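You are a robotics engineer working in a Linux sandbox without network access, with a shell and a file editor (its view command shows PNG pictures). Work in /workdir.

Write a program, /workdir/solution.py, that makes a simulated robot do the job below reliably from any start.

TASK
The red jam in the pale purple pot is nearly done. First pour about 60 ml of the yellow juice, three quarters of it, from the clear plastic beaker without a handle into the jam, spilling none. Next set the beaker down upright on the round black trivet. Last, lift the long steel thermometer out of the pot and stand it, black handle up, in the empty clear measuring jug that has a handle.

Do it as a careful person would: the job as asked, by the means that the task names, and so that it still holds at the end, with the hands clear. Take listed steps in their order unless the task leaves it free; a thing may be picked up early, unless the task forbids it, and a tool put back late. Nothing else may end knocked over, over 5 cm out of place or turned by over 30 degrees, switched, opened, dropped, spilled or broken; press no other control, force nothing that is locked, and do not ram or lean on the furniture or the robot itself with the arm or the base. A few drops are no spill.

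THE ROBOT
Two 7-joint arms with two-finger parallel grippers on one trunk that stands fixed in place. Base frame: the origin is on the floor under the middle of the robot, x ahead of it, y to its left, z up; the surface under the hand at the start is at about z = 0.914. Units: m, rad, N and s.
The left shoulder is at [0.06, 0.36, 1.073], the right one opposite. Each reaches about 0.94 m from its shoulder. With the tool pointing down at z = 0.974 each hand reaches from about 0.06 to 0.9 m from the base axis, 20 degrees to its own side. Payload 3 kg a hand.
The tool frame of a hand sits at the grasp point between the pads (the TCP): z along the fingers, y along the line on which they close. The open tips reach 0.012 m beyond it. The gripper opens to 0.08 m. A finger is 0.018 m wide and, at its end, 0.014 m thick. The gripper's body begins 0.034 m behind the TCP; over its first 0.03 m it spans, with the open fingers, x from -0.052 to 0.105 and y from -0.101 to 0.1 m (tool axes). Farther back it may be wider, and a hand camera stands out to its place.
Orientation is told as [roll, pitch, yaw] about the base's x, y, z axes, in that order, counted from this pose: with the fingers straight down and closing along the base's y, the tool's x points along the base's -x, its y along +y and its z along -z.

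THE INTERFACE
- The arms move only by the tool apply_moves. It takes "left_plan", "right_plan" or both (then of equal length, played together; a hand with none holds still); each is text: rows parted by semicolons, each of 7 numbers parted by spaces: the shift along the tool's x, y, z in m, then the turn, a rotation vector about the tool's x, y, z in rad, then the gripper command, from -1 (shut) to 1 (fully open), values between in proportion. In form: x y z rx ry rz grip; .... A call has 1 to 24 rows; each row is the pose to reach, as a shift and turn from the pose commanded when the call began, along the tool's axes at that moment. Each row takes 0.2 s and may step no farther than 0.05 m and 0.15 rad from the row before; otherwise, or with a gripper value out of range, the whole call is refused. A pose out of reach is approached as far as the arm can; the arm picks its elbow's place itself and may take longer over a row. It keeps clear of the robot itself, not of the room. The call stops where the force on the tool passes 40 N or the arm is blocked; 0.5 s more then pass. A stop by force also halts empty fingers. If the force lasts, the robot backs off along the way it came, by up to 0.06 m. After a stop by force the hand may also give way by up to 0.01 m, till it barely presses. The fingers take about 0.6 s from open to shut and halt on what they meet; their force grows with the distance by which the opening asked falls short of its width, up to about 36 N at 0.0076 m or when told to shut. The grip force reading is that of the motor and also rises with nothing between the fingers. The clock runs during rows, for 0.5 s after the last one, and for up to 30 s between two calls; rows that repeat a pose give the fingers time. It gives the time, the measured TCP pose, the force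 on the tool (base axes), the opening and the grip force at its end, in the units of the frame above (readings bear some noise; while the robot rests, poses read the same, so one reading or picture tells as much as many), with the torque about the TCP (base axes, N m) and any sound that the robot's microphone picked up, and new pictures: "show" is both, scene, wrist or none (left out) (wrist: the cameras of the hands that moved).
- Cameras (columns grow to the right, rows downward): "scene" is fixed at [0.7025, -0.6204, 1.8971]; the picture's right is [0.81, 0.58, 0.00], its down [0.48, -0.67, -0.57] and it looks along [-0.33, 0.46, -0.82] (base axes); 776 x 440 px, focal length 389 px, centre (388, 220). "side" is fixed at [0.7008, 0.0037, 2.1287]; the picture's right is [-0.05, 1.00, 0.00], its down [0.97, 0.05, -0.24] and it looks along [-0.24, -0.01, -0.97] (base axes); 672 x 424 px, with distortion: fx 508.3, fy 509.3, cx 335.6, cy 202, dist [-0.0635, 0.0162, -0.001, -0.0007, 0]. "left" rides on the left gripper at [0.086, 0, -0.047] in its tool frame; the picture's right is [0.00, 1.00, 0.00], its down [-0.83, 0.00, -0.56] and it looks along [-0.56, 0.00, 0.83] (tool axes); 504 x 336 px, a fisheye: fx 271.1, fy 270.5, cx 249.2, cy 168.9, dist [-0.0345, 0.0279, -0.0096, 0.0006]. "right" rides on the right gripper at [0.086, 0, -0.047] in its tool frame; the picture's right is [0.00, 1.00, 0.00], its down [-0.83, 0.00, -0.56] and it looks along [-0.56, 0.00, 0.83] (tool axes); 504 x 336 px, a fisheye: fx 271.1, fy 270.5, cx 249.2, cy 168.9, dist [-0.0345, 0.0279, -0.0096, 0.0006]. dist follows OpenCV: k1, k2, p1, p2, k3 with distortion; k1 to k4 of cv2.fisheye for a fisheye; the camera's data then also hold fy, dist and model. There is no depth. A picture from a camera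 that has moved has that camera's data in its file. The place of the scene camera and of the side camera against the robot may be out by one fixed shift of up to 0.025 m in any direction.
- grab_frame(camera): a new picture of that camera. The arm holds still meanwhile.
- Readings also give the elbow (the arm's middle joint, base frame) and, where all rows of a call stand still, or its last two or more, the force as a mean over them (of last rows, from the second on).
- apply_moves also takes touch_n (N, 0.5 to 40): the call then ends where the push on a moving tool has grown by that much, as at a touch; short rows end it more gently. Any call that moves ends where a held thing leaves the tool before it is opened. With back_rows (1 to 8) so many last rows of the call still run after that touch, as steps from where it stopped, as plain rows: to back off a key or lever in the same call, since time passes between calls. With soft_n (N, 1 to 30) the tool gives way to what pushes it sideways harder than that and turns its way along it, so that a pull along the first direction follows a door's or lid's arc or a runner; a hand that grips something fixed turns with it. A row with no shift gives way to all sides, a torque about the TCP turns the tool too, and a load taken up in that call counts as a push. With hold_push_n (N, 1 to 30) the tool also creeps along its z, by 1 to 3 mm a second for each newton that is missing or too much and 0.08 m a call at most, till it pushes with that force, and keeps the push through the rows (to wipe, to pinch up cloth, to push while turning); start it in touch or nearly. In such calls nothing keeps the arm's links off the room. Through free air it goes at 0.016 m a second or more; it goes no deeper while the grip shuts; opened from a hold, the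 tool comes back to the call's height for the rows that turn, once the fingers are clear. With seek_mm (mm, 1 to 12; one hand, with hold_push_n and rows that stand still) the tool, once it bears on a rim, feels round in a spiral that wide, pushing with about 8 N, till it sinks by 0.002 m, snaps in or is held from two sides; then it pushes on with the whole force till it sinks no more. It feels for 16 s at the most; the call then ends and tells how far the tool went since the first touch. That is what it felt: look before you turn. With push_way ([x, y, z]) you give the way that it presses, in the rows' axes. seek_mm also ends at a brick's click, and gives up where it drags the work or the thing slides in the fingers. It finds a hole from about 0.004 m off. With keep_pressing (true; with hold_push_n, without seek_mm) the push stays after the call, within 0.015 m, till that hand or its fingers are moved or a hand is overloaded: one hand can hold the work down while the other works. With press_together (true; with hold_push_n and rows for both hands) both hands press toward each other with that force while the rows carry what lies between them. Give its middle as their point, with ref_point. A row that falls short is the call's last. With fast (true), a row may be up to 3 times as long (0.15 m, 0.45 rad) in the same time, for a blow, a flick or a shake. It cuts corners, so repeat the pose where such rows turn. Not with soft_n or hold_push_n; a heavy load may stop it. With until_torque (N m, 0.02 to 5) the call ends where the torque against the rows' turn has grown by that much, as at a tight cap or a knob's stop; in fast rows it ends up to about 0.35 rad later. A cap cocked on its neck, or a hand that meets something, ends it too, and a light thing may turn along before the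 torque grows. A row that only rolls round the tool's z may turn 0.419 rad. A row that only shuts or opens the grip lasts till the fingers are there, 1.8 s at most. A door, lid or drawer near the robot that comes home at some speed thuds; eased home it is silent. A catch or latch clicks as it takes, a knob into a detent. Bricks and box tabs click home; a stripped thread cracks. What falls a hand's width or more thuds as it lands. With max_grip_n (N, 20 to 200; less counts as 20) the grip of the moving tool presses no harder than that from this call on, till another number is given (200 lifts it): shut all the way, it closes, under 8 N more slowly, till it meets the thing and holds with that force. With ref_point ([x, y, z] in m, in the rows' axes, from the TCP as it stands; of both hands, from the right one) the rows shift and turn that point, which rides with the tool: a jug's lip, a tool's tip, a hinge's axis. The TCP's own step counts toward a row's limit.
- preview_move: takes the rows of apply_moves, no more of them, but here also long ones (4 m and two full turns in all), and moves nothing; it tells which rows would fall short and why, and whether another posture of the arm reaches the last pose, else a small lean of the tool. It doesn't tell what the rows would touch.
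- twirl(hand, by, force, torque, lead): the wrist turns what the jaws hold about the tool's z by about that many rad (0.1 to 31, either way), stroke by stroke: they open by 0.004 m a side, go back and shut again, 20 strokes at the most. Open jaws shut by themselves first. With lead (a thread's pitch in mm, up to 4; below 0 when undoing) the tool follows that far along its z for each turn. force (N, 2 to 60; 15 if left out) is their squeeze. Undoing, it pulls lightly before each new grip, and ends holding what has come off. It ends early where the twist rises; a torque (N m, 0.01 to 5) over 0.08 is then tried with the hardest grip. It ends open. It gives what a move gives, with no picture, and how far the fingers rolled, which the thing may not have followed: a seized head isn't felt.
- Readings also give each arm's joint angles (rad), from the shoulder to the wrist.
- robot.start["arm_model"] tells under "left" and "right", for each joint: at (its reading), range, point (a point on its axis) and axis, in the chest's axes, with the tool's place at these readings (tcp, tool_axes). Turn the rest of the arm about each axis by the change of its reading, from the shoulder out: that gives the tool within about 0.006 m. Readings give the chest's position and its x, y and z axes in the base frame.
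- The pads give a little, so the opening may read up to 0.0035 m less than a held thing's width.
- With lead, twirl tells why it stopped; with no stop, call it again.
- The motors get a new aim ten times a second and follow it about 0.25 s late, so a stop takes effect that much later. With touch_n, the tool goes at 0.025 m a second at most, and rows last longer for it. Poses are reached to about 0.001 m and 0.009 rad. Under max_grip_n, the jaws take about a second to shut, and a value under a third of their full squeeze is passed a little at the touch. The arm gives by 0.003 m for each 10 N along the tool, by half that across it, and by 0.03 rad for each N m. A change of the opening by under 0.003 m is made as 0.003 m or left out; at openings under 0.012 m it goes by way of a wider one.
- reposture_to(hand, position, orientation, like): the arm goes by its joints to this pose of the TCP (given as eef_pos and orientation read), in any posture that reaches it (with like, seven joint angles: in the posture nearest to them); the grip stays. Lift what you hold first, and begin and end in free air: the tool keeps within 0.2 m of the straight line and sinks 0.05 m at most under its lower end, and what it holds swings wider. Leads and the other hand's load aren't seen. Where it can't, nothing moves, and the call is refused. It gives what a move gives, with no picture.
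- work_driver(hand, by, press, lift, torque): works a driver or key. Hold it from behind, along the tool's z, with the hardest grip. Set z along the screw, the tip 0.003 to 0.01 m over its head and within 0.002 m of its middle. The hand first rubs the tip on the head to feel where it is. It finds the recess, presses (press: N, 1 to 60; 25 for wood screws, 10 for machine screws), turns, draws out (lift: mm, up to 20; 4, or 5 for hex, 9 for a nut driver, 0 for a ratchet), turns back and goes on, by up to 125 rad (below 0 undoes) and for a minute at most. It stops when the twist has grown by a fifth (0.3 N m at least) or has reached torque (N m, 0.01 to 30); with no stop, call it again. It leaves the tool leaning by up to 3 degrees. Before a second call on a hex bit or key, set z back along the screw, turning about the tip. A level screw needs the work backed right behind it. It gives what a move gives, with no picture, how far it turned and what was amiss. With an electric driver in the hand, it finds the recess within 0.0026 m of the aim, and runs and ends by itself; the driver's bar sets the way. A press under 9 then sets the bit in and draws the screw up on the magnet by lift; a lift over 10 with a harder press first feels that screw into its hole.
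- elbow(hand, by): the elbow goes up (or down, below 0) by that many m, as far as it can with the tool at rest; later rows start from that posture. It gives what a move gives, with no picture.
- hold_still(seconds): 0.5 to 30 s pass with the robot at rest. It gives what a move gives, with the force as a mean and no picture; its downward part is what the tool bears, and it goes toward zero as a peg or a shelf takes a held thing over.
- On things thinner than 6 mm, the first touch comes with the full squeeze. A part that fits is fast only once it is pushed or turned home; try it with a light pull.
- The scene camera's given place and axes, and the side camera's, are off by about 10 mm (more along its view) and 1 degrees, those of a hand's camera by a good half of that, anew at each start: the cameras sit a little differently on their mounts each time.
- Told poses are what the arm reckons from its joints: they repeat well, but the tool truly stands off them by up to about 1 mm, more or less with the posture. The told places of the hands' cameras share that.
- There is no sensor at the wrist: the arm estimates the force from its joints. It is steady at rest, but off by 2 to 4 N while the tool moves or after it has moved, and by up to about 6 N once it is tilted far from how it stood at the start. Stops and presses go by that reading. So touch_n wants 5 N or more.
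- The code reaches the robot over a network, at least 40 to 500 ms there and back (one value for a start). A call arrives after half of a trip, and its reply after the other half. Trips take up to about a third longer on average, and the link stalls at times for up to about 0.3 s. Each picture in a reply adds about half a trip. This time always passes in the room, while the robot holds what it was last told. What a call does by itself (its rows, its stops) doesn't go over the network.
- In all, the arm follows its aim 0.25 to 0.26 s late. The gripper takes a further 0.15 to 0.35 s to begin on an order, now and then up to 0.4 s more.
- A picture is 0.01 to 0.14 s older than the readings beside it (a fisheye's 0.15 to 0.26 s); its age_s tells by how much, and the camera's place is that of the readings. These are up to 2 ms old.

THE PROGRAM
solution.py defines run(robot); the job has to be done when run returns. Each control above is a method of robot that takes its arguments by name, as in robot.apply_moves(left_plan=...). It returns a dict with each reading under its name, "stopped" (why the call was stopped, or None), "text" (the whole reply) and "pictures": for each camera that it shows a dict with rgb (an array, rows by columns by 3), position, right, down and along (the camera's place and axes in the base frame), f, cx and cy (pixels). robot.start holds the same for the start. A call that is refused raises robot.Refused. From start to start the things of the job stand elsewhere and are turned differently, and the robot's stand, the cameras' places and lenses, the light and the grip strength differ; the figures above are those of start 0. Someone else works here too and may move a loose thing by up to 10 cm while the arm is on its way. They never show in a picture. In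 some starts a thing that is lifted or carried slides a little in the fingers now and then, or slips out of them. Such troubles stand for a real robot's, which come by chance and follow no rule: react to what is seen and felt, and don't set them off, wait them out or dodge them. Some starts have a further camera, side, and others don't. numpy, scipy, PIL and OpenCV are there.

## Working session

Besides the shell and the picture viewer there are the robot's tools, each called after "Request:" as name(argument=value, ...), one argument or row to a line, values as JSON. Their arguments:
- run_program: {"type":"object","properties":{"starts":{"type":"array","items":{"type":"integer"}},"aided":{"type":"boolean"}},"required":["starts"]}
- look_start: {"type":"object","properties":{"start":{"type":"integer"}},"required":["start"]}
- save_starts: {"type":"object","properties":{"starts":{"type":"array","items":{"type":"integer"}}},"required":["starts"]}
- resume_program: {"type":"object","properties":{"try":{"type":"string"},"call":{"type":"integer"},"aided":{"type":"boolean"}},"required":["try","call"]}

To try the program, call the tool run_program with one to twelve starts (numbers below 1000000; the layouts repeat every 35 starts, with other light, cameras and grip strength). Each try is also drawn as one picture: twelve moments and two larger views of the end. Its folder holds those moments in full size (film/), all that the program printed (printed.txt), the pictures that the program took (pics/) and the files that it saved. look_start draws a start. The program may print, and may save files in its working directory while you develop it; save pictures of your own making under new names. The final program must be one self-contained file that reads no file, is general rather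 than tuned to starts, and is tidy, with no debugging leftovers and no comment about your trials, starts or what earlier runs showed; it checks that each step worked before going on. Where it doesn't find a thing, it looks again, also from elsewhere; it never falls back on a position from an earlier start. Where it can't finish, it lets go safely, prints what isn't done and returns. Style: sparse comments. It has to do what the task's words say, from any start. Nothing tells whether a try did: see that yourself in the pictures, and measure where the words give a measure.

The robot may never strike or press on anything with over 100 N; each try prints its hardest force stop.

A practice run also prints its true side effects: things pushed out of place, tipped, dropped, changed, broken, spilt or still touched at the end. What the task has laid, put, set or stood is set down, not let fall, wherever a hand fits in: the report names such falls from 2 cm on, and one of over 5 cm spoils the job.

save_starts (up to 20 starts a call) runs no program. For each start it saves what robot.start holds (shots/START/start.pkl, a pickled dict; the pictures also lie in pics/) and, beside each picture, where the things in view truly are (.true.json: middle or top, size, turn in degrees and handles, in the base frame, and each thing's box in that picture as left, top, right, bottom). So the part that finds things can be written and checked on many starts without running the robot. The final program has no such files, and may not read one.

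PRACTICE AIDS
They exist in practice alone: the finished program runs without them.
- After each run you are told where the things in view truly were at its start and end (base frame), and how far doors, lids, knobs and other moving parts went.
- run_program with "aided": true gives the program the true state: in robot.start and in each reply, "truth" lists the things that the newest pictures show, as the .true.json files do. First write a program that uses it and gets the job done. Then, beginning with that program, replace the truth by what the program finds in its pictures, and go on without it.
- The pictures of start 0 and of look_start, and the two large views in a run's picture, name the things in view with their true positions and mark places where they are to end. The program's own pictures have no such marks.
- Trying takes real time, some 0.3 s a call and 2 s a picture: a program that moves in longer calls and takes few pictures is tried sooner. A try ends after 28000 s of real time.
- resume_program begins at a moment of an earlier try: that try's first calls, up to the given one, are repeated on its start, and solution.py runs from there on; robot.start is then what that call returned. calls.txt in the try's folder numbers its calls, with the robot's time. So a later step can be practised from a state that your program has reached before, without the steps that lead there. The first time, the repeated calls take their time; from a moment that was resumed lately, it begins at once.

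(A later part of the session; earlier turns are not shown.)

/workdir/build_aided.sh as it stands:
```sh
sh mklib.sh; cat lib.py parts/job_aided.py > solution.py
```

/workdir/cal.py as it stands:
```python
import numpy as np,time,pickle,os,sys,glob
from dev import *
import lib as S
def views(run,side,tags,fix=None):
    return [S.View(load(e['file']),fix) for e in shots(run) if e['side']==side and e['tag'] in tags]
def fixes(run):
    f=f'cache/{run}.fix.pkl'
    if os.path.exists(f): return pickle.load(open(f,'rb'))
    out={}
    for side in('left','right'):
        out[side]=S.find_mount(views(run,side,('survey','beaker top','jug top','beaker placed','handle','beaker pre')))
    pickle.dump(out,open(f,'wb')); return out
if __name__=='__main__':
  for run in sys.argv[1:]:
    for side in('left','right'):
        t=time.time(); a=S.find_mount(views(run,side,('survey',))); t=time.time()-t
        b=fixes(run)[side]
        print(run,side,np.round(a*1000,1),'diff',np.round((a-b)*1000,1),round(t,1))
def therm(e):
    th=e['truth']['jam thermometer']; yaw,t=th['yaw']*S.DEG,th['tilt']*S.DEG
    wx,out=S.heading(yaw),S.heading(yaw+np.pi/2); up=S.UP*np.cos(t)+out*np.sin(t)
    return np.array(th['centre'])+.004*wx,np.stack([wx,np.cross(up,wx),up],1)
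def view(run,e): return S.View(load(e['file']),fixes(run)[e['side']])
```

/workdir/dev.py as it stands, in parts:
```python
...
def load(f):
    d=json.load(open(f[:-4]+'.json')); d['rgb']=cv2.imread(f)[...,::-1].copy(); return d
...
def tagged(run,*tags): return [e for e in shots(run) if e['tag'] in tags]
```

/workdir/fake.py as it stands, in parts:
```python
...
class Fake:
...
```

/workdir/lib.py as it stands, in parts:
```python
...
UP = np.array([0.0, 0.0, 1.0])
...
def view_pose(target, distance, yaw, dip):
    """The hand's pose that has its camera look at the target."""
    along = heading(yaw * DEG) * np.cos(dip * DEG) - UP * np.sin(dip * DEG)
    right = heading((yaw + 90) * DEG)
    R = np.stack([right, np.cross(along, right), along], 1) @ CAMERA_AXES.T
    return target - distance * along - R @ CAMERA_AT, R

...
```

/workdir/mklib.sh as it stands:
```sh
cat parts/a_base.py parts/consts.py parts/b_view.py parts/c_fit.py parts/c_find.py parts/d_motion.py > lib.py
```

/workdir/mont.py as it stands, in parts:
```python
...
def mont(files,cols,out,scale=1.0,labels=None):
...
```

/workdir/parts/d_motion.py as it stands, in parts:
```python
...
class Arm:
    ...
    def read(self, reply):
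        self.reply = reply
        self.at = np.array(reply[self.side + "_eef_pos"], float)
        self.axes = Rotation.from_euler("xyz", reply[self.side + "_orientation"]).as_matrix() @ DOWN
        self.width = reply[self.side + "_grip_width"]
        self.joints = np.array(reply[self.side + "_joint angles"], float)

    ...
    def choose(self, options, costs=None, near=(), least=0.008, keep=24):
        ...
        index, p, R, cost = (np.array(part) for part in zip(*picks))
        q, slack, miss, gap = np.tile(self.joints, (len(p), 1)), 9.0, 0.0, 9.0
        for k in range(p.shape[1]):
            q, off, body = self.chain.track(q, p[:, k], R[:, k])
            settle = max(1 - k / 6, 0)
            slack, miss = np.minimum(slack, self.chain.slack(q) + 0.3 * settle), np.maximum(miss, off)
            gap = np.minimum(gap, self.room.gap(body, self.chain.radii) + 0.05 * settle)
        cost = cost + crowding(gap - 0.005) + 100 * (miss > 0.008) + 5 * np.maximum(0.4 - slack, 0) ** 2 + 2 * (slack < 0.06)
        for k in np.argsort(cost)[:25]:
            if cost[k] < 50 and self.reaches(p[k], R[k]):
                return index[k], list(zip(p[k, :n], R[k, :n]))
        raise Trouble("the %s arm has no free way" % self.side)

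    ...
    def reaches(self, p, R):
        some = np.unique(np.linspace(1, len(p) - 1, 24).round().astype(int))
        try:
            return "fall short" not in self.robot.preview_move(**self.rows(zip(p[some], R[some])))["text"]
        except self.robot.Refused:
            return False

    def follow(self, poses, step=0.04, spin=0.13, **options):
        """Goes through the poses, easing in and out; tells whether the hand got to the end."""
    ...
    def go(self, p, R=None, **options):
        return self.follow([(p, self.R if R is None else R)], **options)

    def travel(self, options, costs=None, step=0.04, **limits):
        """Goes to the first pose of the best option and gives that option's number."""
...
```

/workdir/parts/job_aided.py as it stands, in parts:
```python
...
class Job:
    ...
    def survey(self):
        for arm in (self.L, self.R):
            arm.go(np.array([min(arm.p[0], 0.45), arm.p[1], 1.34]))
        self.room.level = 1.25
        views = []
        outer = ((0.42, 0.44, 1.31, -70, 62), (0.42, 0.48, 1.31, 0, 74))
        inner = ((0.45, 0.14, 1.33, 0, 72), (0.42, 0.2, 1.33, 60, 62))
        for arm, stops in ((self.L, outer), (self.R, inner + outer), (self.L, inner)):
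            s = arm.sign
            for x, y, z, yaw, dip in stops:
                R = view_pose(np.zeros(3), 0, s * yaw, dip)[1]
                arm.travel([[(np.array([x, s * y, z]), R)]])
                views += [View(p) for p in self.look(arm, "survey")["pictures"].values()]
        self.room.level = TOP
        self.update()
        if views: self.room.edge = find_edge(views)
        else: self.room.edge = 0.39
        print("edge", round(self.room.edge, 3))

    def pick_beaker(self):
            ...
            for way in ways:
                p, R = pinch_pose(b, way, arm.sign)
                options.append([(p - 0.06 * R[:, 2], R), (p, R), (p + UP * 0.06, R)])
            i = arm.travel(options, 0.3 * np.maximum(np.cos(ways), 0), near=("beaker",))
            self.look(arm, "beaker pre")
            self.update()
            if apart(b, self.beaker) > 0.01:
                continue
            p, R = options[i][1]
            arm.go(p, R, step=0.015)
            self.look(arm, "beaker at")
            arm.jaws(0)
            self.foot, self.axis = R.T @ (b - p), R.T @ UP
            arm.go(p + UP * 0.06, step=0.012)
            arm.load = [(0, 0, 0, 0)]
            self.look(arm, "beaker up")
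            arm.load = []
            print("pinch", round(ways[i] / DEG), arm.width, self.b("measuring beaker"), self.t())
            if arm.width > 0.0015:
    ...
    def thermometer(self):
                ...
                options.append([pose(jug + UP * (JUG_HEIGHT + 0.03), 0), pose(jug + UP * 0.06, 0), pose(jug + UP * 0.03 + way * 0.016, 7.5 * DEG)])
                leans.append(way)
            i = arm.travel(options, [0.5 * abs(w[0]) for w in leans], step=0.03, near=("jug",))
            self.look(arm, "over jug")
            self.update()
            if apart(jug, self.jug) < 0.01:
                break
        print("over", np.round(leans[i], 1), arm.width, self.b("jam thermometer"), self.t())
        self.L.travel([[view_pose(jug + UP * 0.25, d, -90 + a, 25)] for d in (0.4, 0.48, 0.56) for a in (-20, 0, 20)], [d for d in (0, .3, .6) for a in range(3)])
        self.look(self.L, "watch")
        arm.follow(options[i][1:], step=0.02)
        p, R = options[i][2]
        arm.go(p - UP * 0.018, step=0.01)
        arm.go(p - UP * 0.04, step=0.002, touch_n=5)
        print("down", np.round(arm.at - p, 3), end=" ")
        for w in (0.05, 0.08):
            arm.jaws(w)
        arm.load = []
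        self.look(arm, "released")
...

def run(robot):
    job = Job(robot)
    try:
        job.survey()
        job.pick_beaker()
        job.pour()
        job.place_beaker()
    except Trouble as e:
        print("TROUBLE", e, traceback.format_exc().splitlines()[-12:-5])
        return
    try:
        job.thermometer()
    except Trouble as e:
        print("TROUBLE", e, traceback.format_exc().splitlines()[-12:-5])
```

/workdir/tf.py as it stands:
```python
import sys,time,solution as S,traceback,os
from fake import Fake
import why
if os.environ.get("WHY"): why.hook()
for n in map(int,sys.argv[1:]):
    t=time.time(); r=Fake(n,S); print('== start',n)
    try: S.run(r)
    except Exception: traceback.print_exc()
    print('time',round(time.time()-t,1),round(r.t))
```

Request:
run_program(
  starts=[109,112,113,114,115,116,119,120,121,122],
  aided=true,
)

```text
start 109: the program ran to its end; ended at 212 s after 148 calls; force stops 0; side effects: none; picture: runs/011_start109/film.png
truly, at the start (base frame, m): measuring beaker middle [0.642, 0.231, 0.965], turned -118.0 degrees; jam pot middle [0.482, -0.045, 0.975], turned -81.0 degrees; trivet top [0.462, 0.432, 0.932], turned -94.0 degrees; jam thermometer middle [0.619, -0.067, 1.08], turned -100.0 degrees; measuring jug top [0.433, -0.449, 0.918], turned -20.0 degrees; jar lid middle [0.795, 0.18, 0.994], turned -80.0 degrees; thermometer clip middle [0.619, -0.071, 1.024], turned to -7.7 degrees (shut -19.0, open 25.0); open canning jar middle [0.795, 0.28, 0.956], turned -60.0 degrees; capped canning jar middle [0.795, 0.18, 0.956], turned -80.0 degrees; dotted spatula middle [0.434, 0.051, 1.015], turned 27.0 degrees; spoon rest middle [0.725, 0.4, 0.928], turned -6.0 degrees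; measuring jug middle [0.447, -0.454, 0.986], turned -20.0 degrees; dial middle [0.805, 0.065, 0.962], turned to 0.0 degrees (shut 0.0, open 355.0); trivet middle [0.462, 0.432, 0.923], turned -94.0 degrees; strawberry middle [0.66, -0.32, 0.929], turned -90.0 degrees; ladle middle [0.895, 0.34, 0.958], turned -87.0 degrees
truly, at the end (base frame, m): measuring beaker middle [0.462, 0.433, 0.983], turned 167.0 degrees; jam pot middle [0.482, -0.045, 0.975], turned -81.0 degrees; trivet top [0.462, 0.432, 0.932], turned -94.0 degrees; jam thermometer middle [0.435, -0.406, 1.081], turned -179.0 degrees; measuring jug top [0.433, -0.449, 0.918], turned -20.0 degrees; thermometer clip middle [0.432, -0.421, 1.028], turned to -19.0 degrees (shut -19.0, open 25.0); measuring jug middle [0.447, -0.454, 0.986], turned -20.0 degrees; strawberry middle [0.66, -0.32, 0.929], turned -90.0 degrees; strawberry middle [0.65, -0.415, 0.929], turned 111.0 degrees; strawberry middle [0.7, -0.37, 0.93], turned -23.0 degrees; dotted spatula middle [0.434, 0.051, 1.015], turned 28.0 degrees; strawberry middle [0.74, -0.336, 0.927], turned 46.0 degrees; bruised strawberry middle [0.709, -0.457, 0.927], turned -113.0 degrees; strawberry middle [0.75, -0.405, 0.93], turned 178.0 degrees; dish cloth middle [0.695, -0.57, 0.917], its own corners [[0.616, -0.496, 0.915], [0.616, -0.503, 0.917], [0.62, -0.502, 0.918], [0.624, -0.499, 0.92]], 26% lying open
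truly, parts that move: thermometer clip turns from -19 (shut) to 25 (open) degrees: -7.7 at the start, -19 to -7.7 on the way, -19 at the end; dial turns from 0 (shut) to 355 (open) degrees: 0 at the start, 0 to 0 on the way, 0 at the end; drawer cabinet top drawer slides from 0 (shut) to 400 (open) mm: 0 at the start, 0 to 0 on the way, 0 at the end; front right burner knob turns from 0 (shut) to 165 (open) degrees: 0 at the start, 0 to 0 on the way, 0 at the end; back right burner knob turns from 0 (shut) to 165 (open) degrees: 0 at the start, 0 to 0 on the way, 0 at the end
edge 0.335
pinch 135 0.0044 ([0, -37, 35], -118.0, 1) 61.0
pour [0.    0.    0.085] 240 69.9
54 ([-1, -37, 35], 161.0, 53); 79 ([0, -37, 35], 154.0, 78); 45 ([0, -37, 36], 163.0, 44); 0.0044
trivet ([0, -37, 36], 167.0, 1) down [-0.     0.001 -0.01 ] 128.6
grasp (60, 1) True 0.0385 ([-94, -4, 63], -100.0, 8) 170.8
out 0.0385 ([-93, -4, 63], -100.0, 0)
over [ 0.  1. -0.] 0.0385 ([-93, -4, 63], 180.0, 1) 184.1
down [ 0.    -0.    -0.029] released ([-94, -2, 51], -179.0, 11) end ([-56, -2, 122], -179.0, 11) 211.7

start 112: the program ran to its end; ended at 183 s after 148 calls; force stops 0; side effects: none; picture: runs/011_start112/film.png
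truly, at the start (base frame, m): measuring beaker middle [0.509, 0.196, 0.965], turned -109.0 degrees; jam pot middle [0.403, -0.078, 0.975], turned -87.0 degrees; trivet top [0.423, 0.408, 0.932], turned 3.0 degrees; jam thermometer middle [0.536, -0.116, 1.08], turned -107.0 degrees; measuring jug top [0.422, -0.557, 0.918], turned 2.0 degrees; dotted spatula middle [0.367, 0.023, 1.015], turned 20.0 degrees; jar lid middle [0.745, 0.18, 0.994], turned -80.0 degrees; dial middle [0.755, 0.065, 0.962], turned to 0.0 degrees (shut 0.0, open 355.0); capped canning jar middle [0.745, 0.18, 0.956], turned -80.0 degrees; strawberry middle [0.61, -0.32, 0.929], turned -90.0 degrees; open canning jar middle [0.745, 0.28, 0.956], turned -60.0 degrees; kitchen timer middle [0.755, 0.065, 0.931], turned -100.0 degrees; strawberry middle [0.65, -0.37, 0.93], turned -23.0 degrees; strawberry middle [0.69, -0.336, 0.927], turned 46.0 degrees; trivet middle [0.423, 0.408, 0.923], turned 3.0 degrees; strawberry middle [0.6, -0.415, 0.929], turned 111.0 degrees
truly, at the end (base frame, m): measuring beaker middle [0.423, 0.408, 0.983], turned -149.0 degrees; jam pot middle [0.403, -0.078, 0.975], turned -87.0 degrees; trivet top [0.423, 0.408, 0.932], turned 3.0 degrees; jam thermometer middle [0.426, -0.514, 1.081], turned 179.0 degrees; measuring jug top [0.422, -0.557, 0.918], turned 2.0 degrees; thermometer clip middle [0.422, -0.53, 1.028], turned to -19.0 degrees (shut -19.0, open 25.0); measuring jug middle [0.437, -0.556, 0.986], turned 2.0 degrees; strawberry middle [0.6, -0.415, 0.929], turned 111.0 degrees; strawberry middle [0.61, -0.32, 0.929], turned -90.0 degrees; strawberry middle [0.65, -0.37, 0.93], turned -23.0 degrees; bruised strawberry middle [0.66, -0.457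, 0.927], turned -113.0 degrees; strawberry middle [0.7, -0.405, 0.93], turned 178.0 degrees; dish cloth middle [0.645, -0.57, 0.917], its own corners [[0.566, -0.496, 0.915], [0.566, -0.503, 0.917], [0.57, -0.502, 0.918], [0.574, -0.499, 0.92]], 26% lying open; strawberry middle [0.69, -0.336, 0.927], turned 46.0 degrees; wide cabinet drawer middle [0.509, -0.346, 0.764], slid to 0.0 (shut 0.0, open 0.4); dotted spatula middle [0.367, 0.023, 1.015], turned 21.0 degrees
truly, parts that move: dial turns from 0 (shut) to 355 (open) degrees: 0 at the start, 0 to 0 on the way, 0 at the end; thermometer clip turns from -19 (shut) to 25 (open) degrees: -7.7 at the start, -19 to -7.7 on the way, -19 at the end; front right burner knob turns from 0 (shut) to 165 (open) degrees: 0 at the start, 0 to 0 on the way, 0 at the end; kitchen scale tare button slides from 0 (shut) to 2 (open) mm: -0 at the start, -0 to -0 on the way, -0 at the end; wide cabinet drawer slides from 0 (shut) to 400 (open) mm: 0 at the start, 0 to 0 on the way, 0 at the end
edge 0.29
pinch 120 0.0047 ([0, -37, 36], -109.0, 1) 51.7
pour [0.    0.    0.085] 255 59.2
54 ([0, -37, 35], -167.0, 53); 79 ([0, -37, 35], 176.0, 78); 45 ([0, -37, 35], -163.0, 44); 0.0047
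trivet ([0, -37, 35], -149.0, 1) down [-0.001  0.001 -0.01 ] 110.3
grasp (60, 1) True 0.0385 ([-95, -4, 61], -107.0, 8) 146.5
out 0.0385 ([-94, -4, 61], -107.0, 1)
over [ 0.  1. -0.] 0.0385 ([-94, -4, 60], -180.0, 1) 158.5
down [ 0.001  0.    -0.025] released ([-98, -3, 54], 179.0, 11) end ([-61, -3, 123], 179.0, 12) 182.6

start 113: the program ran to its end; ended at 212 s after 148 calls; force stops 0; side effects: none; picture: runs/011_start113/film.png
truly, at the start (base frame, m): measuring beaker middle [0.4, 0.19, 0.965], turned -90.0 degrees; jam pot middle [0.48, -0.08, 0.975], turned -90.0 degrees; trivet top [0.38, 0.408, 0.932], turned 150.0 degrees; jam thermometer middle [0.611, -0.124, 1.08], turned -109.0 degrees; measuring jug top [0.474, -0.461, 0.918], turned -82.0 degrees; thermometer clip middle [0.611, -0.128, 1.024], turned to -7.7 degrees (shut -19.0, open 25.0); measuring jug middle [0.476, -0.476, 0.986], turned -82.0 degrees; strawberry middle [0.61, -0.32, 0.929], turned -90.0 degrees; dotted spatula middle [0.449, 0.022, 1.015], turned 18.0 degrees; strawberry middle [0.6, -0.415, 0.929], turned 111.0 degrees; strawberry middle [0.65, -0.37, 0.93], turned -23.0 degrees; strawberry middle [0.69, -0.336, 0.927], turned 46.0 degrees; jar lid middle [0.745, 0.18, 0.994], turned -80.0 degrees; strawberry middle [0.7, -0.405, 0.93], turned 178.0 degrees; bruised strawberry middle [0.659, -0.457, 0.927], turned -113.0 degrees; trivet middle [0.38, 0.408, 0.923], turned 150.0 degrees
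truly, at the end (base frame, m): measuring beaker middle [0.379, 0.408, 0.983], turned 145.0 degrees; jam pot middle [0.48, -0.08, 0.975], turned -90.0 degrees; trivet top [0.38, 0.408, 0.932], turned 150.0 degrees; jam thermometer middle [0.474, -0.416, 1.081], turned -178.0 degrees; measuring jug top [0.474, -0.461, 0.918], turned -82.0 degrees; thermometer clip middle [0.471, -0.432, 1.028], turned to -19.0 degrees (shut -19.0, open 25.0); measuring jug middle [0.476, -0.476, 0.986], turned -82.0 degrees; strawberry middle [0.61, -0.32, 0.929], turned -90.0 degrees; strawberry middle [0.6, -0.415, 0.929], turned 111.0 degrees; strawberry middle [0.65, -0.37, 0.93], turned -23.0 degrees; strawberry middle [0.69, -0.336, 0.927], turned 46.0 degrees; bruised strawberry middle [0.659, -0.457, 0.927], turned -113.0 degrees; strawberry middle [0.7, -0.405, 0.93], turned 178.0 degrees; dotted spatula middle [0.449, 0.022, 1.015], turned 18.0 degrees; dish cloth middle [0.645, -0.57, 0.917], its own corners [[0.566, -0.496, 0.915], [0.566, -0.503, 0.917], [0.57, -0.502, 0.918], [0.574, -0.499, 0.92]], 26% lying open
truly, parts that move: thermometer clip turns from -19 (shut) to 25 (open) degrees: -7.7 at the start, -19 to -7.7 on the way, -19 at the end; dial turns from 0 (shut) to 355 (open) degrees: 0 at the start, 0 to 0 on the way, 0 at the end; front right burner knob turns from 0 (shut) to 165 (open) degrees: 0 at the start, 0 to 0 on the way, 0 at the end
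edge 0.29
pinch 165 0.0048 ([0, -37, 35], -90.0, 1) 60.9
pour [0.    0.    0.085] 255 70.0
54 ([1, -36, 35], 174.0, 53); 79 ([0, -37, 36], 168.0, 78); 45 ([0, -37, 34], 176.0, 44); 0.0046
trivet ([-1, -37, 35], 145.0, 1) down [-0.     0.001 -0.01 ] 129.4
grasp (60, 1) True 0.0386 ([-93, -3, 65], -109.0, 8) 171.4
out 0.0386 ([-94, -4, 64], -110.0, 1)
over [ 0.  1. -0.] 0.0386 ([-94, -3, 64], -180.0, 1) 184.6
down [-0.     0.    -0.024] released ([-99, -1, 52], -178.0, 10) end ([-62, 0, 122], -178.0, 11) 211.4

start 114: the program ran to its end; ended at 220 s after 149 calls; force stops 0; side effects: none; picture: runs/011_start114/film.png
truly, at the start (base frame, m): measuring beaker middle [0.333, 0.227, 0.965], turned -11.0 degrees; jam pot middle [0.497, -0.023, 0.975], turned 7.0 degrees; trivet top [0.418, 0.457, 0.932], turned -100.0 degrees; jam thermometer middle [0.525, 0.113, 1.08], turned -13.0 degrees; measuring jug top [0.402, -0.544, 0.918], turned -175.0 degrees; dotted spatula middle [0.399, -0.066, 1.015], turned 114.0 degrees; thermometer clip middle [0.529, 0.113, 1.024], turned to -7.7 degrees (shut -19.0, open 25.0); strawberry middle [0.61, -0.27, 0.929], turned -90.0 degrees; strawberry middle [0.69, -0.286, 0.927], turned 46.0 degrees; strawberry middle [0.65, -0.32, 0.93], turned -23.0 degrees; strawberry middle [0.6, -0.365, 0.929], turned 111.0 degrees; dial middle [0.755, 0.115, 0.962], turned to 0.0 degrees (shut 0.0, open 355.0); strawberry middle [0.7, -0.355, 0.93], turned 178.0 degrees
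truly, at the end (base frame, m): measuring beaker middle [0.418, 0.456, 0.983], turned -20.0 degrees; jam pot middle [0.497, -0.023, 0.975], turned 7.0 degrees; trivet top [0.418, 0.457, 0.932], turned -100.0 degrees; jam thermometer middle [0.365, -0.567, 1.08], turned -53.0 degrees; measuring jug top [0.402, -0.544, 0.918], turned -175.0 degrees; thermometer clip middle [0.382, -0.559, 1.028], turned to -19.0 degrees (shut -19.0, open 25.0); measuring jug middle [0.387, -0.545, 0.986], turned -175.0 degrees; kitchen scale tare button middle [0.579, -0.75, 0.933], slid to -0.0 (shut 0.0, open 0.002); dotted spatula middle [0.399, -0.066, 1.015], turned 115.0 degrees
truly, parts that move: thermometer clip turns from -19 (shut) to 25 (open) degrees: -7.7 at the start, -19 to -7.7 on the way, -19 at the end; dial turns from 0 (shut) to 355 (open) degrees: 0 at the start, 0 to 0 on the way, 0 at the end; drawer cabinet top drawer slides from 0 (shut) to 400 (open) mm: 0 at the start, 0 to 0 on the way, 0 at the end; kitchen scale tare button slides from 0 (shut) to 2 (open) mm: -0 at the start, -0 to -0 on the way, -0 at the end
edge 0.29
pinch 30 0.0035 ([0, -37, 35], -11.0, 1) 61.7
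pour [-0.018 -0.03   0.085] 210 70.7
54 ([-1, -37, 36], -25.0, 53); 79 ([0, -37, 35], -46.0, 78); 45 ([0, -37, 35], -20.0, 44); 0.0031
trivet ([0, -37, 35], -20.0, 1) down [ 0.    0.   -0.01] 131.6
grasp (70, 1) True 0.0382 ([-100, -4, 46], -13.0, 8) 177.5
out 0.0382 ([-101, -4, 47], -13.0, 1)
over [-0.9 -0.5 -0. ] 0.0382 ([-101, -4, 47], -60.0, 1) 191.3
down [ 0.    -0.001 -0.027] released ([-105, -3, 34], -58.0, 13) end ([-81, 1, 110], -53.0, 14) 219.3

start 115: the program ran to its end; ended at 201 s after 148 calls; force stops 0; side effects: none; picture: runs/011_start115/film.png
truly, at the start (base frame, m): measuring beaker middle [0.616, 0.269, 0.965], turned 79.0 degrees; jam pot middle [0.415, 0.011, 0.975], turned -86.0 degrees; trivet top [0.393, 0.563, 0.932], turned 166.0 degrees; jam thermometer middle [0.549, -0.025, 1.08], turned -106.0 degrees; measuring jug top [0.356, -0.363, 0.918], turned 56.0 degrees; dotted spatula middle [0.377, 0.111, 1.015], turned 21.0 degrees; jar lid middle [0.745, 0.23, 0.994], turned -80.0 degrees
truly, at the end (base frame, m): measuring beaker middle [0.393, 0.564, 0.983], turned 5.0 degrees; jam pot middle [0.415, 0.011, 0.975], turned -86.0 degrees; trivet top [0.393, 0.563, 0.932], turned 166.0 degrees; jam thermometer middle [0.362, -0.32, 1.08], turned 177.0 degrees; measuring jug top [0.356, -0.363, 0.918], turned 56.0 degrees; measuring jug middle [0.364, -0.351, 0.986], turned 56.0 degrees; strawberry middle [0.61, -0.27, 0.929], turned -90.0 degrees; dotted spatula middle [0.377, 0.111, 1.015], turned 22.0 degrees; strawberry middle [0.6, -0.365, 0.929], turned 111.0 degrees; strawberry middle [0.65, -0.32, 0.93], turned -23.0 degrees; strawberry middle [0.69, -0.286, 0.927], turned 46.0 degrees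; bruised strawberry middle [0.659, -0.407, 0.927], turned -113.0 degrees; strawberry middle [0.7, -0.355, 0.93], turned 178.0 degrees
truly, parts that move: thermometer clip turns from -19 (shut) to 25 (open) degrees: -7.7 at the start, -7.9 to -7.7 on the way, -7.9 at the end; dial turns from 0 (shut) to 355 (open) degrees: 0 at the start, 0 to 0 on the way, 0 at the end; drawer cabinet top drawer slides from 0 (shut) to 400 (open) mm: 0 at the start, 0 to 0 on the way, 0 at the end; front right burner knob turns from 0 (shut) to 165 (open) degrees: 0 at the start, 0 to 0 on the way, 0 at the end; back right burner knob turns from 0 (shut) to 165 (open) degrees: 0 at the start, 0 to 0 on the way, 0 at the end; wide cabinet drawer slides from 0 (shut) to 400 (open) mm: 0 at the start, 0 to 0 on the way, 0 at the end
edge 0.29
pinch 135 0.0047 ([0, -37, 36], 80.0, 1) 57.6
pour [0.    0.    0.085] 240 66.4
54 ([0, -37, 35], -7.0, 53); 79 ([0, -37, 35], -21.0, 78); 45 ([0, -37, 36], -3.0, 44); 0.0047
trivet ([0, -37, 35], 5.0, 1) down [-0.     0.001 -0.01 ] 123.4
grasp (60, 1) True 0.0387 ([-93, -6, 62], -106.0, 8) 162.8
out 0.0385 ([-94, -5, 62], -106.0, 0)
over [ 0.  1. -0.] 0.0385 ([-94, -5, 63], 180.0, 0) 175.3
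down [-0.     0.    -0.025] released ([-99, -6, 54], 176.0, 12) end ([-63, -6, 124], 177.0, 12) 201.1

start 116: the program ran to its end; ended at 56 s after 75 calls; force stops 0; side effects: beaker is still touched; picture: runs/011_start116/film.png
truly, at the start (base frame, m): measuring beaker middle [0.401, 0.124, 0.965], turned -93.0 degrees; jam pot middle [0.387, -0.131, 0.975], turned 88.0 degrees; trivet top [0.337, 0.377, 0.932], turned -151.0 degrees; jam thermometer middle [0.257, -0.083, 1.08], turned 69.0 degrees; measuring jug top [0.404, -0.516, 0.918], turned -7.0 degrees; dotted spatula middle [0.416, -0.234, 1.015], turned -164.0 degrees; measuring jug middle [0.419, -0.518, 0.986], turned -7.0 degrees; strawberry middle [0.56, -0.37, 0.929], turned -90.0 degrees; strawberry middle [0.6, -0.42, 0.93], turned -23.0 degrees; strawberry middle [0.55, -0.465, 0.929], turned 111.0 degrees; strawberry middle [0.64, -0.386, 0.927], turned 46.0 degrees; strawberry middle [0.65, -0.455, 0.93], turned 178.0 degrees; bruised strawberry middle [0.61, -0.507, 0.927], turned -113.0 degrees; jar lid middle [0.695, 0.13, 0.994], turned -80.0 degrees; thermometer clip middle [0.257, -0.079, 1.024], turned to -7.7 degrees (shut -19.0, open 25.0)
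truly, at the end (base frame, m): measuring beaker middle [0.401, 0.124, 1.025], turned -93.0 degrees; jam pot middle [0.387, -0.131, 0.975], turned 88.0 degrees; trivet top [0.337, 0.377, 0.932], turned -151.0 degrees; jam thermometer middle [0.257, -0.083, 1.08], turned 69.0 degrees; measuring jug top [0.404, -0.516, 0.918], turned -7.0 degrees; trivet middle [0.337, 0.377, 0.923], turned -151.0 degrees; thermometer clip middle [0.257, -0.079, 1.024], turned to -7.7 degrees (shut -19.0, open 25.0); jar lid middle [0.695, 0.13, 0.994], turned -80.0 degrees; measuring jug middle [0.419, -0.518, 0.986], turned -7.0 degrees; capped canning jar middle [0.695, 0.13, 0.956], turned -80.0 degrees; open canning jar middle [0.695, 0.23, 0.956], turned -60.0 degrees; spoon rest middle [0.625, 0.35, 0.928], turned -6.0 degrees; drawer cabinet top drawer middle [0.464, 0.366, 0.766], slid to 0.0 (shut 0.0, open 0.4); dial middle [0.705, 0.015, 0.962], turned to 0.0 degrees (shut 0.0, open 355.0); kitchen timer middle [0.705, 0.015, 0.931], turned -100.0 degrees; dotted spatula middle [0.415, -0.234, 1.015], turned -163.0 degrees
truly, parts that move: thermometer clip turns from -19 (shut) to 25 (open) degrees: -7.7 at the start, -7.7 to -7.7 on the way, -7.7 at the end; dial turns from 0 (shut) to 355 (open) degrees: 0 at the start, 0 to 0 on the way, 0 at the end; drawer cabinet top drawer slides from 0 (shut) to 400 (open) mm: 0 at the start, 0 to 0 on the way, 0 at the end
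edge 0.24
pinch 135 0.0047 ([0, -37, 36], -93.0, 1) 50.3
TROUBLE the left arm has no free way ['Traceback (most recent call last):', '  File "solution.py", line 792, in run', '    job.pour()', '    ~~~~~~~~^^', '  File "solution.py", line 645, in pour', '    i = arm.travel(options, costs, step=0.03, keep=90)', '  File "solution.py", line 484, in travel']

start 119: the program ran to its end; ended at 200 s after 148 calls; force stops 0; side effects: none; picture: runs/011_start119/film.png
truly, at the start (base frame, m): measuring beaker middle [0.461, 0.268, 0.965], turned 104.0 degrees; jam pot middle [0.46, -0.041, 0.975], turned 172.0 degrees; trivet top [0.436, 0.457, 0.932], turned 95.0 degrees; jam thermometer middle [0.398, -0.165, 1.08], turned 153.0 degrees; measuring jug top [0.343, -0.531, 0.918], turned 0.0 degrees; jar lid middle [0.745, 0.18, 0.994], turned -80.0 degrees; mug middle [0.87, 0.227, 1.459], turned -150.0 degrees; thermometer clip middle [0.394, -0.164, 1.024], turned to -7.7 degrees (shut -19.0, open 25.0); capped canning jar middle [0.745, 0.18, 0.956], turned -80.0 degrees; open canning jar middle [0.745, 0.28, 0.956], turned -60.0 degrees; dotted spatula middle [0.566, -0.024, 1.015], turned -80.0 degrees; dial middle [0.755, 0.065, 0.962], turned to 0.0 degrees (shut 0.0, open 355.0); kitchen timer middle [0.755, 0.065, 0.931], turned -100.0 degrees; spoon rest middle [0.675, 0.4, 0.928], turned -6.0 degrees; ladle middle [0.845, 0.34, 0.958], turned -87.0 degrees
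truly, at the end (base frame, m): measuring beaker middle [0.436, 0.457, 0.983], turned -2.0 degrees; jam pot middle [0.46, -0.041, 0.975], turned 172.0 degrees; trivet top [0.436, 0.457, 0.932], turned 95.0 degrees; jam thermometer middle [0.319, -0.579, 1.057], turned 150.0 degrees; measuring jug top [0.343, -0.531, 0.918], turned 0.0 degrees; measuring jug middle [0.358, -0.531, 0.986], turned 0.0 degrees; strawberry middle [0.6, -0.415, 0.929], turned 111.0 degrees; dish cloth middle [0.645, -0.57, 0.917], its own corners [[0.566, -0.496, 0.915], [0.566, -0.503, 0.917], [0.57, -0.502, 0.918], [0.574, -0.499, 0.92]], 26% lying open
truly, parts that move: thermometer clip turns from -19 (shut) to 25 (open) degrees: -7.7 at the start, -19 to -7.7 on the way, -19 at the end; dial turns from 0 (shut) to 355 (open) degrees: 0 at the start, 0 to 0 on the way, 0 at the end; front right burner knob turns from 0 (shut) to 165 (open) degrees: 0 at the start, 0 to 0 on the way, 0 at the end; kitchen scale tare button slides from 0 (shut) to 2 (open) mm: -0 at the start, -0 to -0 on the way, -0 at the end
edge 0.285
pinch 105 0.0048 ([0, -37, 35], 103.0, 1) 58.9
pour [0.    0.    0.085] 180 67.6
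54 ([0, -37, 35], -3.0, 53); 79 ([0, -37, 36], -9.0, 78); 45 ([0, -37, 35], -3.0, 44); 0.0046
trivet ([0, -38, 36], -2.0, 1) down [ 0.   -0.   -0.01] 125.4
grasp (50, 1) True 0.0386 ([-81, -5, 79], 153.0, 8) 162.4
out 0.0386 ([-81, -5, 80], 153.0, 0)
over [ 0.  1. -0.] 0.0386 ([-82, -5, 80], -179.0, 1) 177.3
down [-0.    -0.049  0.034] released ([-115, 23, 166], 150.0, 31) end ([-110, 24, 161], 150.0, 31) 199.8

start 120: the program ran to its end; ended at 206 s after 151 calls; force stops 0; side effects: none; picture: runs/011_start120/film.png
truly, at the start (base frame, m): measuring beaker middle [0.355, 0.175, 0.965], turned -42.0 degrees; jam pot middle [0.488, -0.066, 0.975], turned 4.0 degrees; trivet top [0.38, 0.398, 0.932], turned -111.0 degrees; jam thermometer middle [0.524, 0.068, 1.08], turned -16.0 degrees; measuring jug top [0.385, -0.601, 0.918], turned -18.0 degrees; thermometer clip middle [0.528, 0.068, 1.024], turned to -7.7 degrees (shut -19.0, open 25.0); dotted spatula middle [0.388, -0.104, 1.015], turned 111.0 degrees; strawberry middle [0.61, -0.32, 0.929], turned -90.0 degrees; jar lid middle [0.745, 0.18, 0.994], turned -80.0 degrees; strawberry middle [0.65, -0.37, 0.93], turned -23.0 degrees; strawberry middle [0.6, -0.415, 0.929], turned 111.0 degrees
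truly, at the end (base frame, m): measuring beaker middle [0.374, 0.396, 0.983], turned -95.0 degrees; jam pot middle [0.488, -0.066, 0.975], turned 4.0 degrees; trivet top [0.38, 0.398, 0.932], turned -111.0 degrees; jam thermometer middle [0.341, -0.609, 1.08], turned -70.0 degrees; measuring jug top [0.385, -0.601, 0.918], turned -18.0 degrees; thermometer clip middle [0.358, -0.608, 1.028], turned to -19.0 degrees (shut -19.0, open 25.0); measuring jug middle [0.399, -0.606, 0.986], turned -18.0 degrees; dotted spatula middle [0.388, -0.104, 1.015], turned 112.0 degrees; kitchen scale tare button middle [0.579, -0.8, 0.933], slid to -0.0 (shut 0.0, open 0.002)
truly, parts that move: thermometer clip turns from -19 (shut) to 25 (open) degrees: -7.7 at the start, -19 to -7.7 on the way, -19 at the end; drawer cabinet top drawer slides from 0 (shut) to 400 (open) mm: 0 at the start, 0 to 0 on the way, 0 at the end; dial turns from 0 (shut) to 355 (open) degrees: 0 at the start, 0 to 0 on the way, 0 at the end; front right burner knob turns from 0 (shut) to 165 (open) degrees: 0 at the start, 0 to 0 on the way, 0 at the end; kitchen scale tare button slides from 0 (shut) to 2 (open) mm: -0 at the start, -0 to -0 on the way, -0 at the end
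edge 0.285
pinch 75 0.0029 ([-1, -38, 46], -41.0, 1) 57.0
pour [-0.018 -0.03   0.085] 210 65.8
54 ([0, -36, 47], -76.0, 53); 79 ([0, -36, 46], -66.0, 77); 45 ([-1, -37, 46], -79.0, 44); 0.0026
trivet ([0, -36, 46], -96.0, 1) down [0.    0.    0.001] 122.7
grasp (70, 1) True 0.0389 ([-105, -4, 46], -16.0, 8) 164.7
out 0.0387 ([-104, -4, 46], -16.0, 0)
over [-1.  -0.3 -0. ] 0.0387 ([-104, -4, 47], -75.0, 0) 178.1
down [-0.    -0.    -0.029] released ([-103, -3, 32], -70.0, 12) end ([-78, -2, 108], -70.0, 12) 205.2

start 121: the program ran to its end; ended at 188 s after 150 calls; force stops 0; side effects: none; picture: runs/011_start121/film.png
truly, at the start (base frame, m): measuring beaker middle [0.436, 0.148, 0.965], turned -58.0 degrees; jam pot middle [0.533, -0.194, 0.975], turned -2.0 degrees; trivet top [0.472, 0.382, 0.932], turned 179.0 degrees; jam thermometer middle [0.581, -0.064, 1.08], turned -21.0 degrees; measuring jug top [0.506, -0.538, 0.918], turned 143.0 degrees; dotted spatula middle [0.43, -0.223, 1.015], turned 106.0 degrees; thermometer clip middle [0.585, -0.064, 1.024], turned to -7.7 degrees (shut -19.0, open 25.0)
truly, at the end (base frame, m): measuring beaker middle [0.471, 0.378, 0.983], turned -167.0 degrees; jam pot middle [0.533, -0.194, 0.975], turned -2.0 degrees; trivet top [0.472, 0.382, 0.932], turned 179.0 degrees; jam thermometer middle [0.474, -0.566, 1.081], turned -44.0 degrees; measuring jug top [0.506, -0.538, 0.918], turned 143.0 degrees; thermometer clip middle [0.488, -0.558, 1.028], turned to -19.0 degrees (shut -19.0, open 25.0); measuring jug middle [0.494, -0.529, 0.986], turned 143.0 degrees; dotted spatula middle [0.43, -0.222, 1.015], turned 107.0 degrees; dish cloth middle [0.695, -0.62, 0.917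], its own corners [[0.616, -0.546, 0.915], [0.616, -0.553, 0.917], [0.62, -0.552, 0.918], [0.624, -0.549, 0.92]], 26% lying open; strawberry middle [0.65, -0.465, 0.929], turned 111.0 degrees; kitchen scale tare button middle [0.629, -0.85, 0.933], slid to -0.0 (shut 0.0, open 0.002); bruised strawberry middle [0.71, -0.507, 0.927], turned -113.0 degrees; kitchen scale middle [0.715, -0.795, 0.923], turned -90.0 degrees; strawberry middle [0.7, -0.42, 0.93], turned -23.0 degrees; strawberry middle [0.66, -0.37, 0.929], turned -90.0 degrees
truly, parts that move: thermometer clip turns from -19 (shut) to 25 (open) degrees: -7.7 at the start, -19 to -7.7 on the way, -19 at the end; dial turns from 0 (shut) to 355 (open) degrees: 0 at the start, 0 to 0 on the way, 0 at the end; drawer cabinet top drawer slides from 0 (shut) to 400 (open) mm: 0 at the start, 0 to 0 on the way, 0 at the end; front right burner knob turns from 0 (shut) to 165 (open) degrees: 0 at the start, 0 to 0 on the way, 0 at the end; kitchen scale tare button slides from 0 (shut) to 2 (open) mm: -0 at the start, -0 to -0 on the way, -0 at the end
edge 0.34
pinch 105 0.0039 ([1, -37, 36], -58.0, 1) 50.7
pour [-0.017 -0.03   0.06 ] 180 59.9
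54 ([0, -37, 36], -153.0, 52); 79 ([0, -37, 36], -126.0, 78); 45 ([0, -37, 36], -157.0, 44); 0.0036
trivet ([0, -37, 36], -165.0, 2) down [ 0.     0.    -0.008] 112.7
grasp (60, 1) True 0.0378 ([-92, -4, 61], -21.0, 8) 151.7
out 0.0378 ([-92, -3, 61], -22.0, 0)
over [-0.7 -0.7 -0. ] 0.0378 ([-92, -4, 62], -45.0, 0) 162.6
down [-0.001 -0.    -0.03 ] released ([-93, -2, 52], -44.0, 11) end ([-56, -2, 123], -44.0, 11) 187.7

start 122: the program ran to its end; ended at 176 s after 148 calls; force stops 0; side effects: none; picture: runs/011_start122/film.png
truly, at the start (base frame, m): measuring beaker middle [0.453, 0.242, 0.965], turned 112.0 degrees; jam pot middle [0.407, -0.071, 0.975], turned -82.0 degrees; trivet top [0.4, 0.493, 0.932], turned -100.0 degrees; jam thermometer middle [0.543, -0.096, 1.08], turned -101.0 degrees; measuring jug top [0.375, -0.394, 0.918], turned -6.0 degrees; thermometer clip middle [0.544, -0.1, 1.024], turned to -7.7 degrees (shut -19.0, open 25.0); jar lid middle [0.745, 0.23, 0.994], turned -80.0 degrees; dotted spatula middle [0.361, 0.026, 1.015], turned 26.0 degrees; capped canning jar middle [0.745, 0.23, 0.956], turned -80.0 degrees; open canning jar middle [0.745, 0.33, 0.956], turned -60.0 degrees; dial middle [0.755, 0.115, 0.962], turned to 0.0 degrees (shut 0.0, open 355.0); trivet middle [0.4, 0.493, 0.923], turned -100.0 degrees
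truly, at the end (base frame, m): measuring beaker middle [0.4, 0.493, 0.983], turned 103.0 degrees; jam pot middle [0.407, -0.071, 0.975], turned -82.0 degrees; trivet top [0.4, 0.493, 0.932], turned -100.0 degrees; jam thermometer middle [0.368, -0.351, 1.081], turned -167.0 degrees; measuring jug top [0.375, -0.394, 0.918], turned -6.0 degrees; thermometer clip middle [0.368, -0.368, 1.028], turned to -19.0 degrees (shut -19.0, open 25.0); measuring jug middle [0.389, -0.396, 0.986], turned -6.0 degrees; dotted spatula middle [0.361, 0.026, 1.015], turned 26.0 degrees; strawberry middle [0.61, -0.27, 0.929], turned -90.0 degrees; strawberry middle [0.6, -0.365, 0.929], turned 111.0 degrees; strawberry middle [0.65, -0.32, 0.93], turned -23.0 degrees; bruised strawberry middle [0.659, -0.407, 0.927], turned -113.0 degrees; strawberry middle [0.69, -0.286, 0.927], turned 46.0 degrees; strawberry middle [0.7, -0.355, 0.93], turned 178.0 degrees
truly, parts that move: thermometer clip turns from -19 (shut) to 25 (open) degrees: -7.7 at the start, -19 to -7.7 on the way, -19 at the end; dial turns from 0 (shut) to 355 (open) degrees: 0 at the start, 0 to 0 on the way, 0 at the end; front right burner knob turns from 0 (shut) to 165 (open) degrees: 0 at the start, 0 to 0 on the way, 0 at the end; back right burner knob turns from 0 (shut) to 165 (open) degrees: 0 at the start, 0 to 0 on the way, 0 at the end; wide cabinet drawer slides from 0 (shut) to 400 (open) mm: 0 at the start, 0 to 0 on the way, 0 at the end
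edge 0.29
pinch 90 0.0048 ([-1, -36, 36], 113.0, 1) 50.1
pour [0.    0.    0.085] 255 57.2
54 ([-1, -37, 36], 110.0, 53); 79 ([0, -37, 36], 138.0, 78); 45 ([-1, -37, 36], 105.0, 44); 0.0046
trivet ([0, -36, 36], 103.0, 1) down [-0.    0.   -0.01] 107.9
grasp (60, 1) True 0.0384 ([-94, -4, 61], -101.0, 8) 141.9
out 0.0384 ([-93, -5, 61], -101.0, 1)
over [-0.3  1.  -0. ] 0.0384 ([-93, -4, 61], -165.0, 1) 152.9
down [ 0.001  0.    -0.026] released ([-97, -4, 53], -168.0, 11) end ([-61, -4, 123], -167.0, 11) 176.3
```

```bash
cd /workdir && tail -22 runs/011_start119/calls.txt | tr '\n' ';'; python - <<'EOF'
from cal import *
for e in tagged('011_start119','over jug','watch','released','end'):
    t=e['truth']['jam thermometer']; print(e['tag'],e['t'],e['width'],t['centre'],t['yaw'],t['tilt'],np.round(e['p'],3),np.round(e['q'],2))
mont([e['file'] for e in tagged('011_start119','over jug','watch','released')]+sorted(glob.glob('runs/011_start119/film/*'))[-3:],3,'v/a.png',.7)
EOF
sed -i 's/else: self.room.edge = 0.39/else: self.room.edge = self.robot.edge/' parts/job_aided.py; sh build_aided.sh
cat >> fake.py <<'EOF'
EDGES={0:.34,3:.24,4:.34,12:.34,13:.29,15:.29,16:.34,17:.29,26:.29,31:.29,33:.39}
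_init=Fake.__init__
def init(s,n,S):
    _init(s,n,S); j=[t for t in s.truth if t['name']=='jar lid']
    s.edge=j[0]['centre'][0]-.455 if j else EDGES[n%35]
Fake.__init__=init
EOF
python tf.py 11 | cut -c1-200; python - <<'EOF'
import json
L=json.load(open('/workdir/runs/011_start116/log.json')); print([round(x,2) for x in L[-1]['q']])
EOF
tail -5 runs/011_start116/calls.txt
```

```text
127 168.9 s grab_frame;128 169.7 s preview_move;129 173.0 s apply_moves;130 176.1 s apply_moves;131 177.3 s hold_still;132 177.5 s grab_frame;133 178.0 s preview_move;134 182.9 s apply_moves;135 184.1 s hold_still;136 184.3 s grab_frame;137 186.5 s apply_moves;138 187.4 s apply_moves;139 188.7 s apply_moves;140 189.8 s apply_moves;141 191.1 s apply_moves;142 192.3 s hold_still;143 192.5 s grab_frame;144 193.9 s apply_moves;145 194.8 s apply_moves;146 198.6 s hold_still;147 199.8 s hold_still;148 199.9 s grab_frame;over jug 177.3 0.0386 [0.348, -0.537, 1.251] -179.0 1 [ 0.343 -0.529  1.365] [ 1.   -0.97 -0.41  2.15 -1.27  2.27 -1.41]
watch 184.1 0.0435 [0.348, -0.537, 1.251] -179.0 1 [ 0.343 -0.267  1.335] [ 0.59  0.2   0.58  1.34  0.12  1.14 -0.46]
released 192.3 0.0797 [0.319, -0.579, 1.057] 150.0 31 [ 0.343 -0.527  1.252] [ 0.98 -1.12 -0.49  2.47 -1.25  2.18 -1.22]
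end 199.8 0.0797 [0.319, -0.579, 1.057] 150.0 31 [ 0.343 -0.527  1.245] [ 0.98 -1.12 -0.5   2.48 -1.25  2.18 -1.21]
== start 11
edge 0.24
pinch 135 0.003 ([0, -31, 96], -93.0, 0) 42.60000000000002
pour [0.018 0.03  0.085] 90 52.00000000000014
54 ([-4, -365, -60], -93.0, 0); 79 ([-4, -299, -180], -93.0, 0); 45 ([-4, -378, -5], -93.0, 0); 0.003
trivet ([-153, 182, 102], -93.0, 0) down [ 0.    0.   -0.02] 94.50000000000045
grasp (60, 1) True 0.006 ([-93, -4, 63], 69.0, 8) 123.40000000000074
out 0.006 ([-189, -4, 203], 69.0, 8)
over [ 0.  1. -0.] 0.006 ([-462, 147, -231], 69.0, 8) 133.1000000000006
down [ 0.   -0.   -0.04] released ([-235, 147, -313], 69.0, 8) end ([-198, 147, -242], 69.0, 8) 155.5999999999998
time 10.1 156
[0.33, -0.6, 0.24, 2.69, 0.2, 0.94, 1.21]
71 55.4 s preview_move
72 55.5 s preview_move
73 55.5 s preview_move
74 55.6 s preview_move
75 55.7 s preview_move
```

View /workdir/v/a.png

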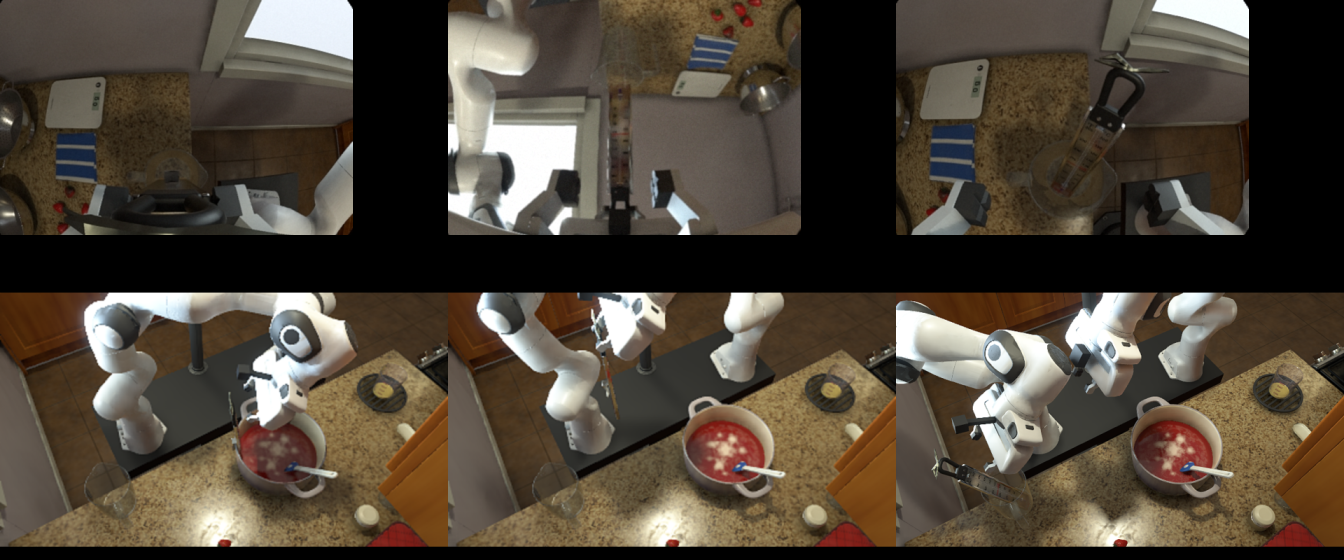

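```bash
cd /workdir && python - <<'EOF'
s=open('parts/d_motion.py').read()
s=s.replace('''        for k in np.argsort(cost)[:25]:
            if cost[k] < 50 and self.reaches(p[k], R[k]):
                return index[k], list(zip(p[k, :n], R[k, :n]))
''','''        for _ in range(60):
            k = cost.argmin()
            if cost[k] > 50:
                break
            if self.reaches(p[k], R[k]):
                return index[k], list(zip(p[k, :n], R[k, :n]))
            alike = np.exp(-np.linalg.norm(R - R[k], axis=(2, 3)).max(1) - 10 * np.linalg.norm(p - p[k], axis=2).max(1))
            cost = cost + alike
            cost[k] = np.inf
''')
open('parts/d_motion.py','w').write(s)
s=open('parts/job_aided.py').read()
s=s.replace('''def run(robot):
    job = Job(robot)
''','''def run(robot):
    pm = robot.preview_move
    def preview(**k):
        r = pm(**k)
        if "fall short" in r["text"]: print("PREV", r["text"][:420].replace("\\n", " "))
        return r
    robot.preview_move = preview
    job = Job(robot)
''')
a=s.index('        self.L.travel([[view_pose(jug + UP * 0.25'); b=s.index('        arm.follow(options[i][1:], step=0.02)')
s=s[:a]+s[b:]
s=s.replace('''        p, R = options[i][1]
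        arm.go(p, step=0.015)
        arm.go(p - UP * 0.02, step=0.002, touch_n=5)''','''        p, R = options[i][1]
        arm.go(p + UP * 0.015, step=0.015)
        arm.go(p - UP * 0.02, step=0.002, touch_n=5)''')
open('parts/job_aided.py','w').write(s)
EOF
sh build_aided.sh
```

```text
(no output)
```

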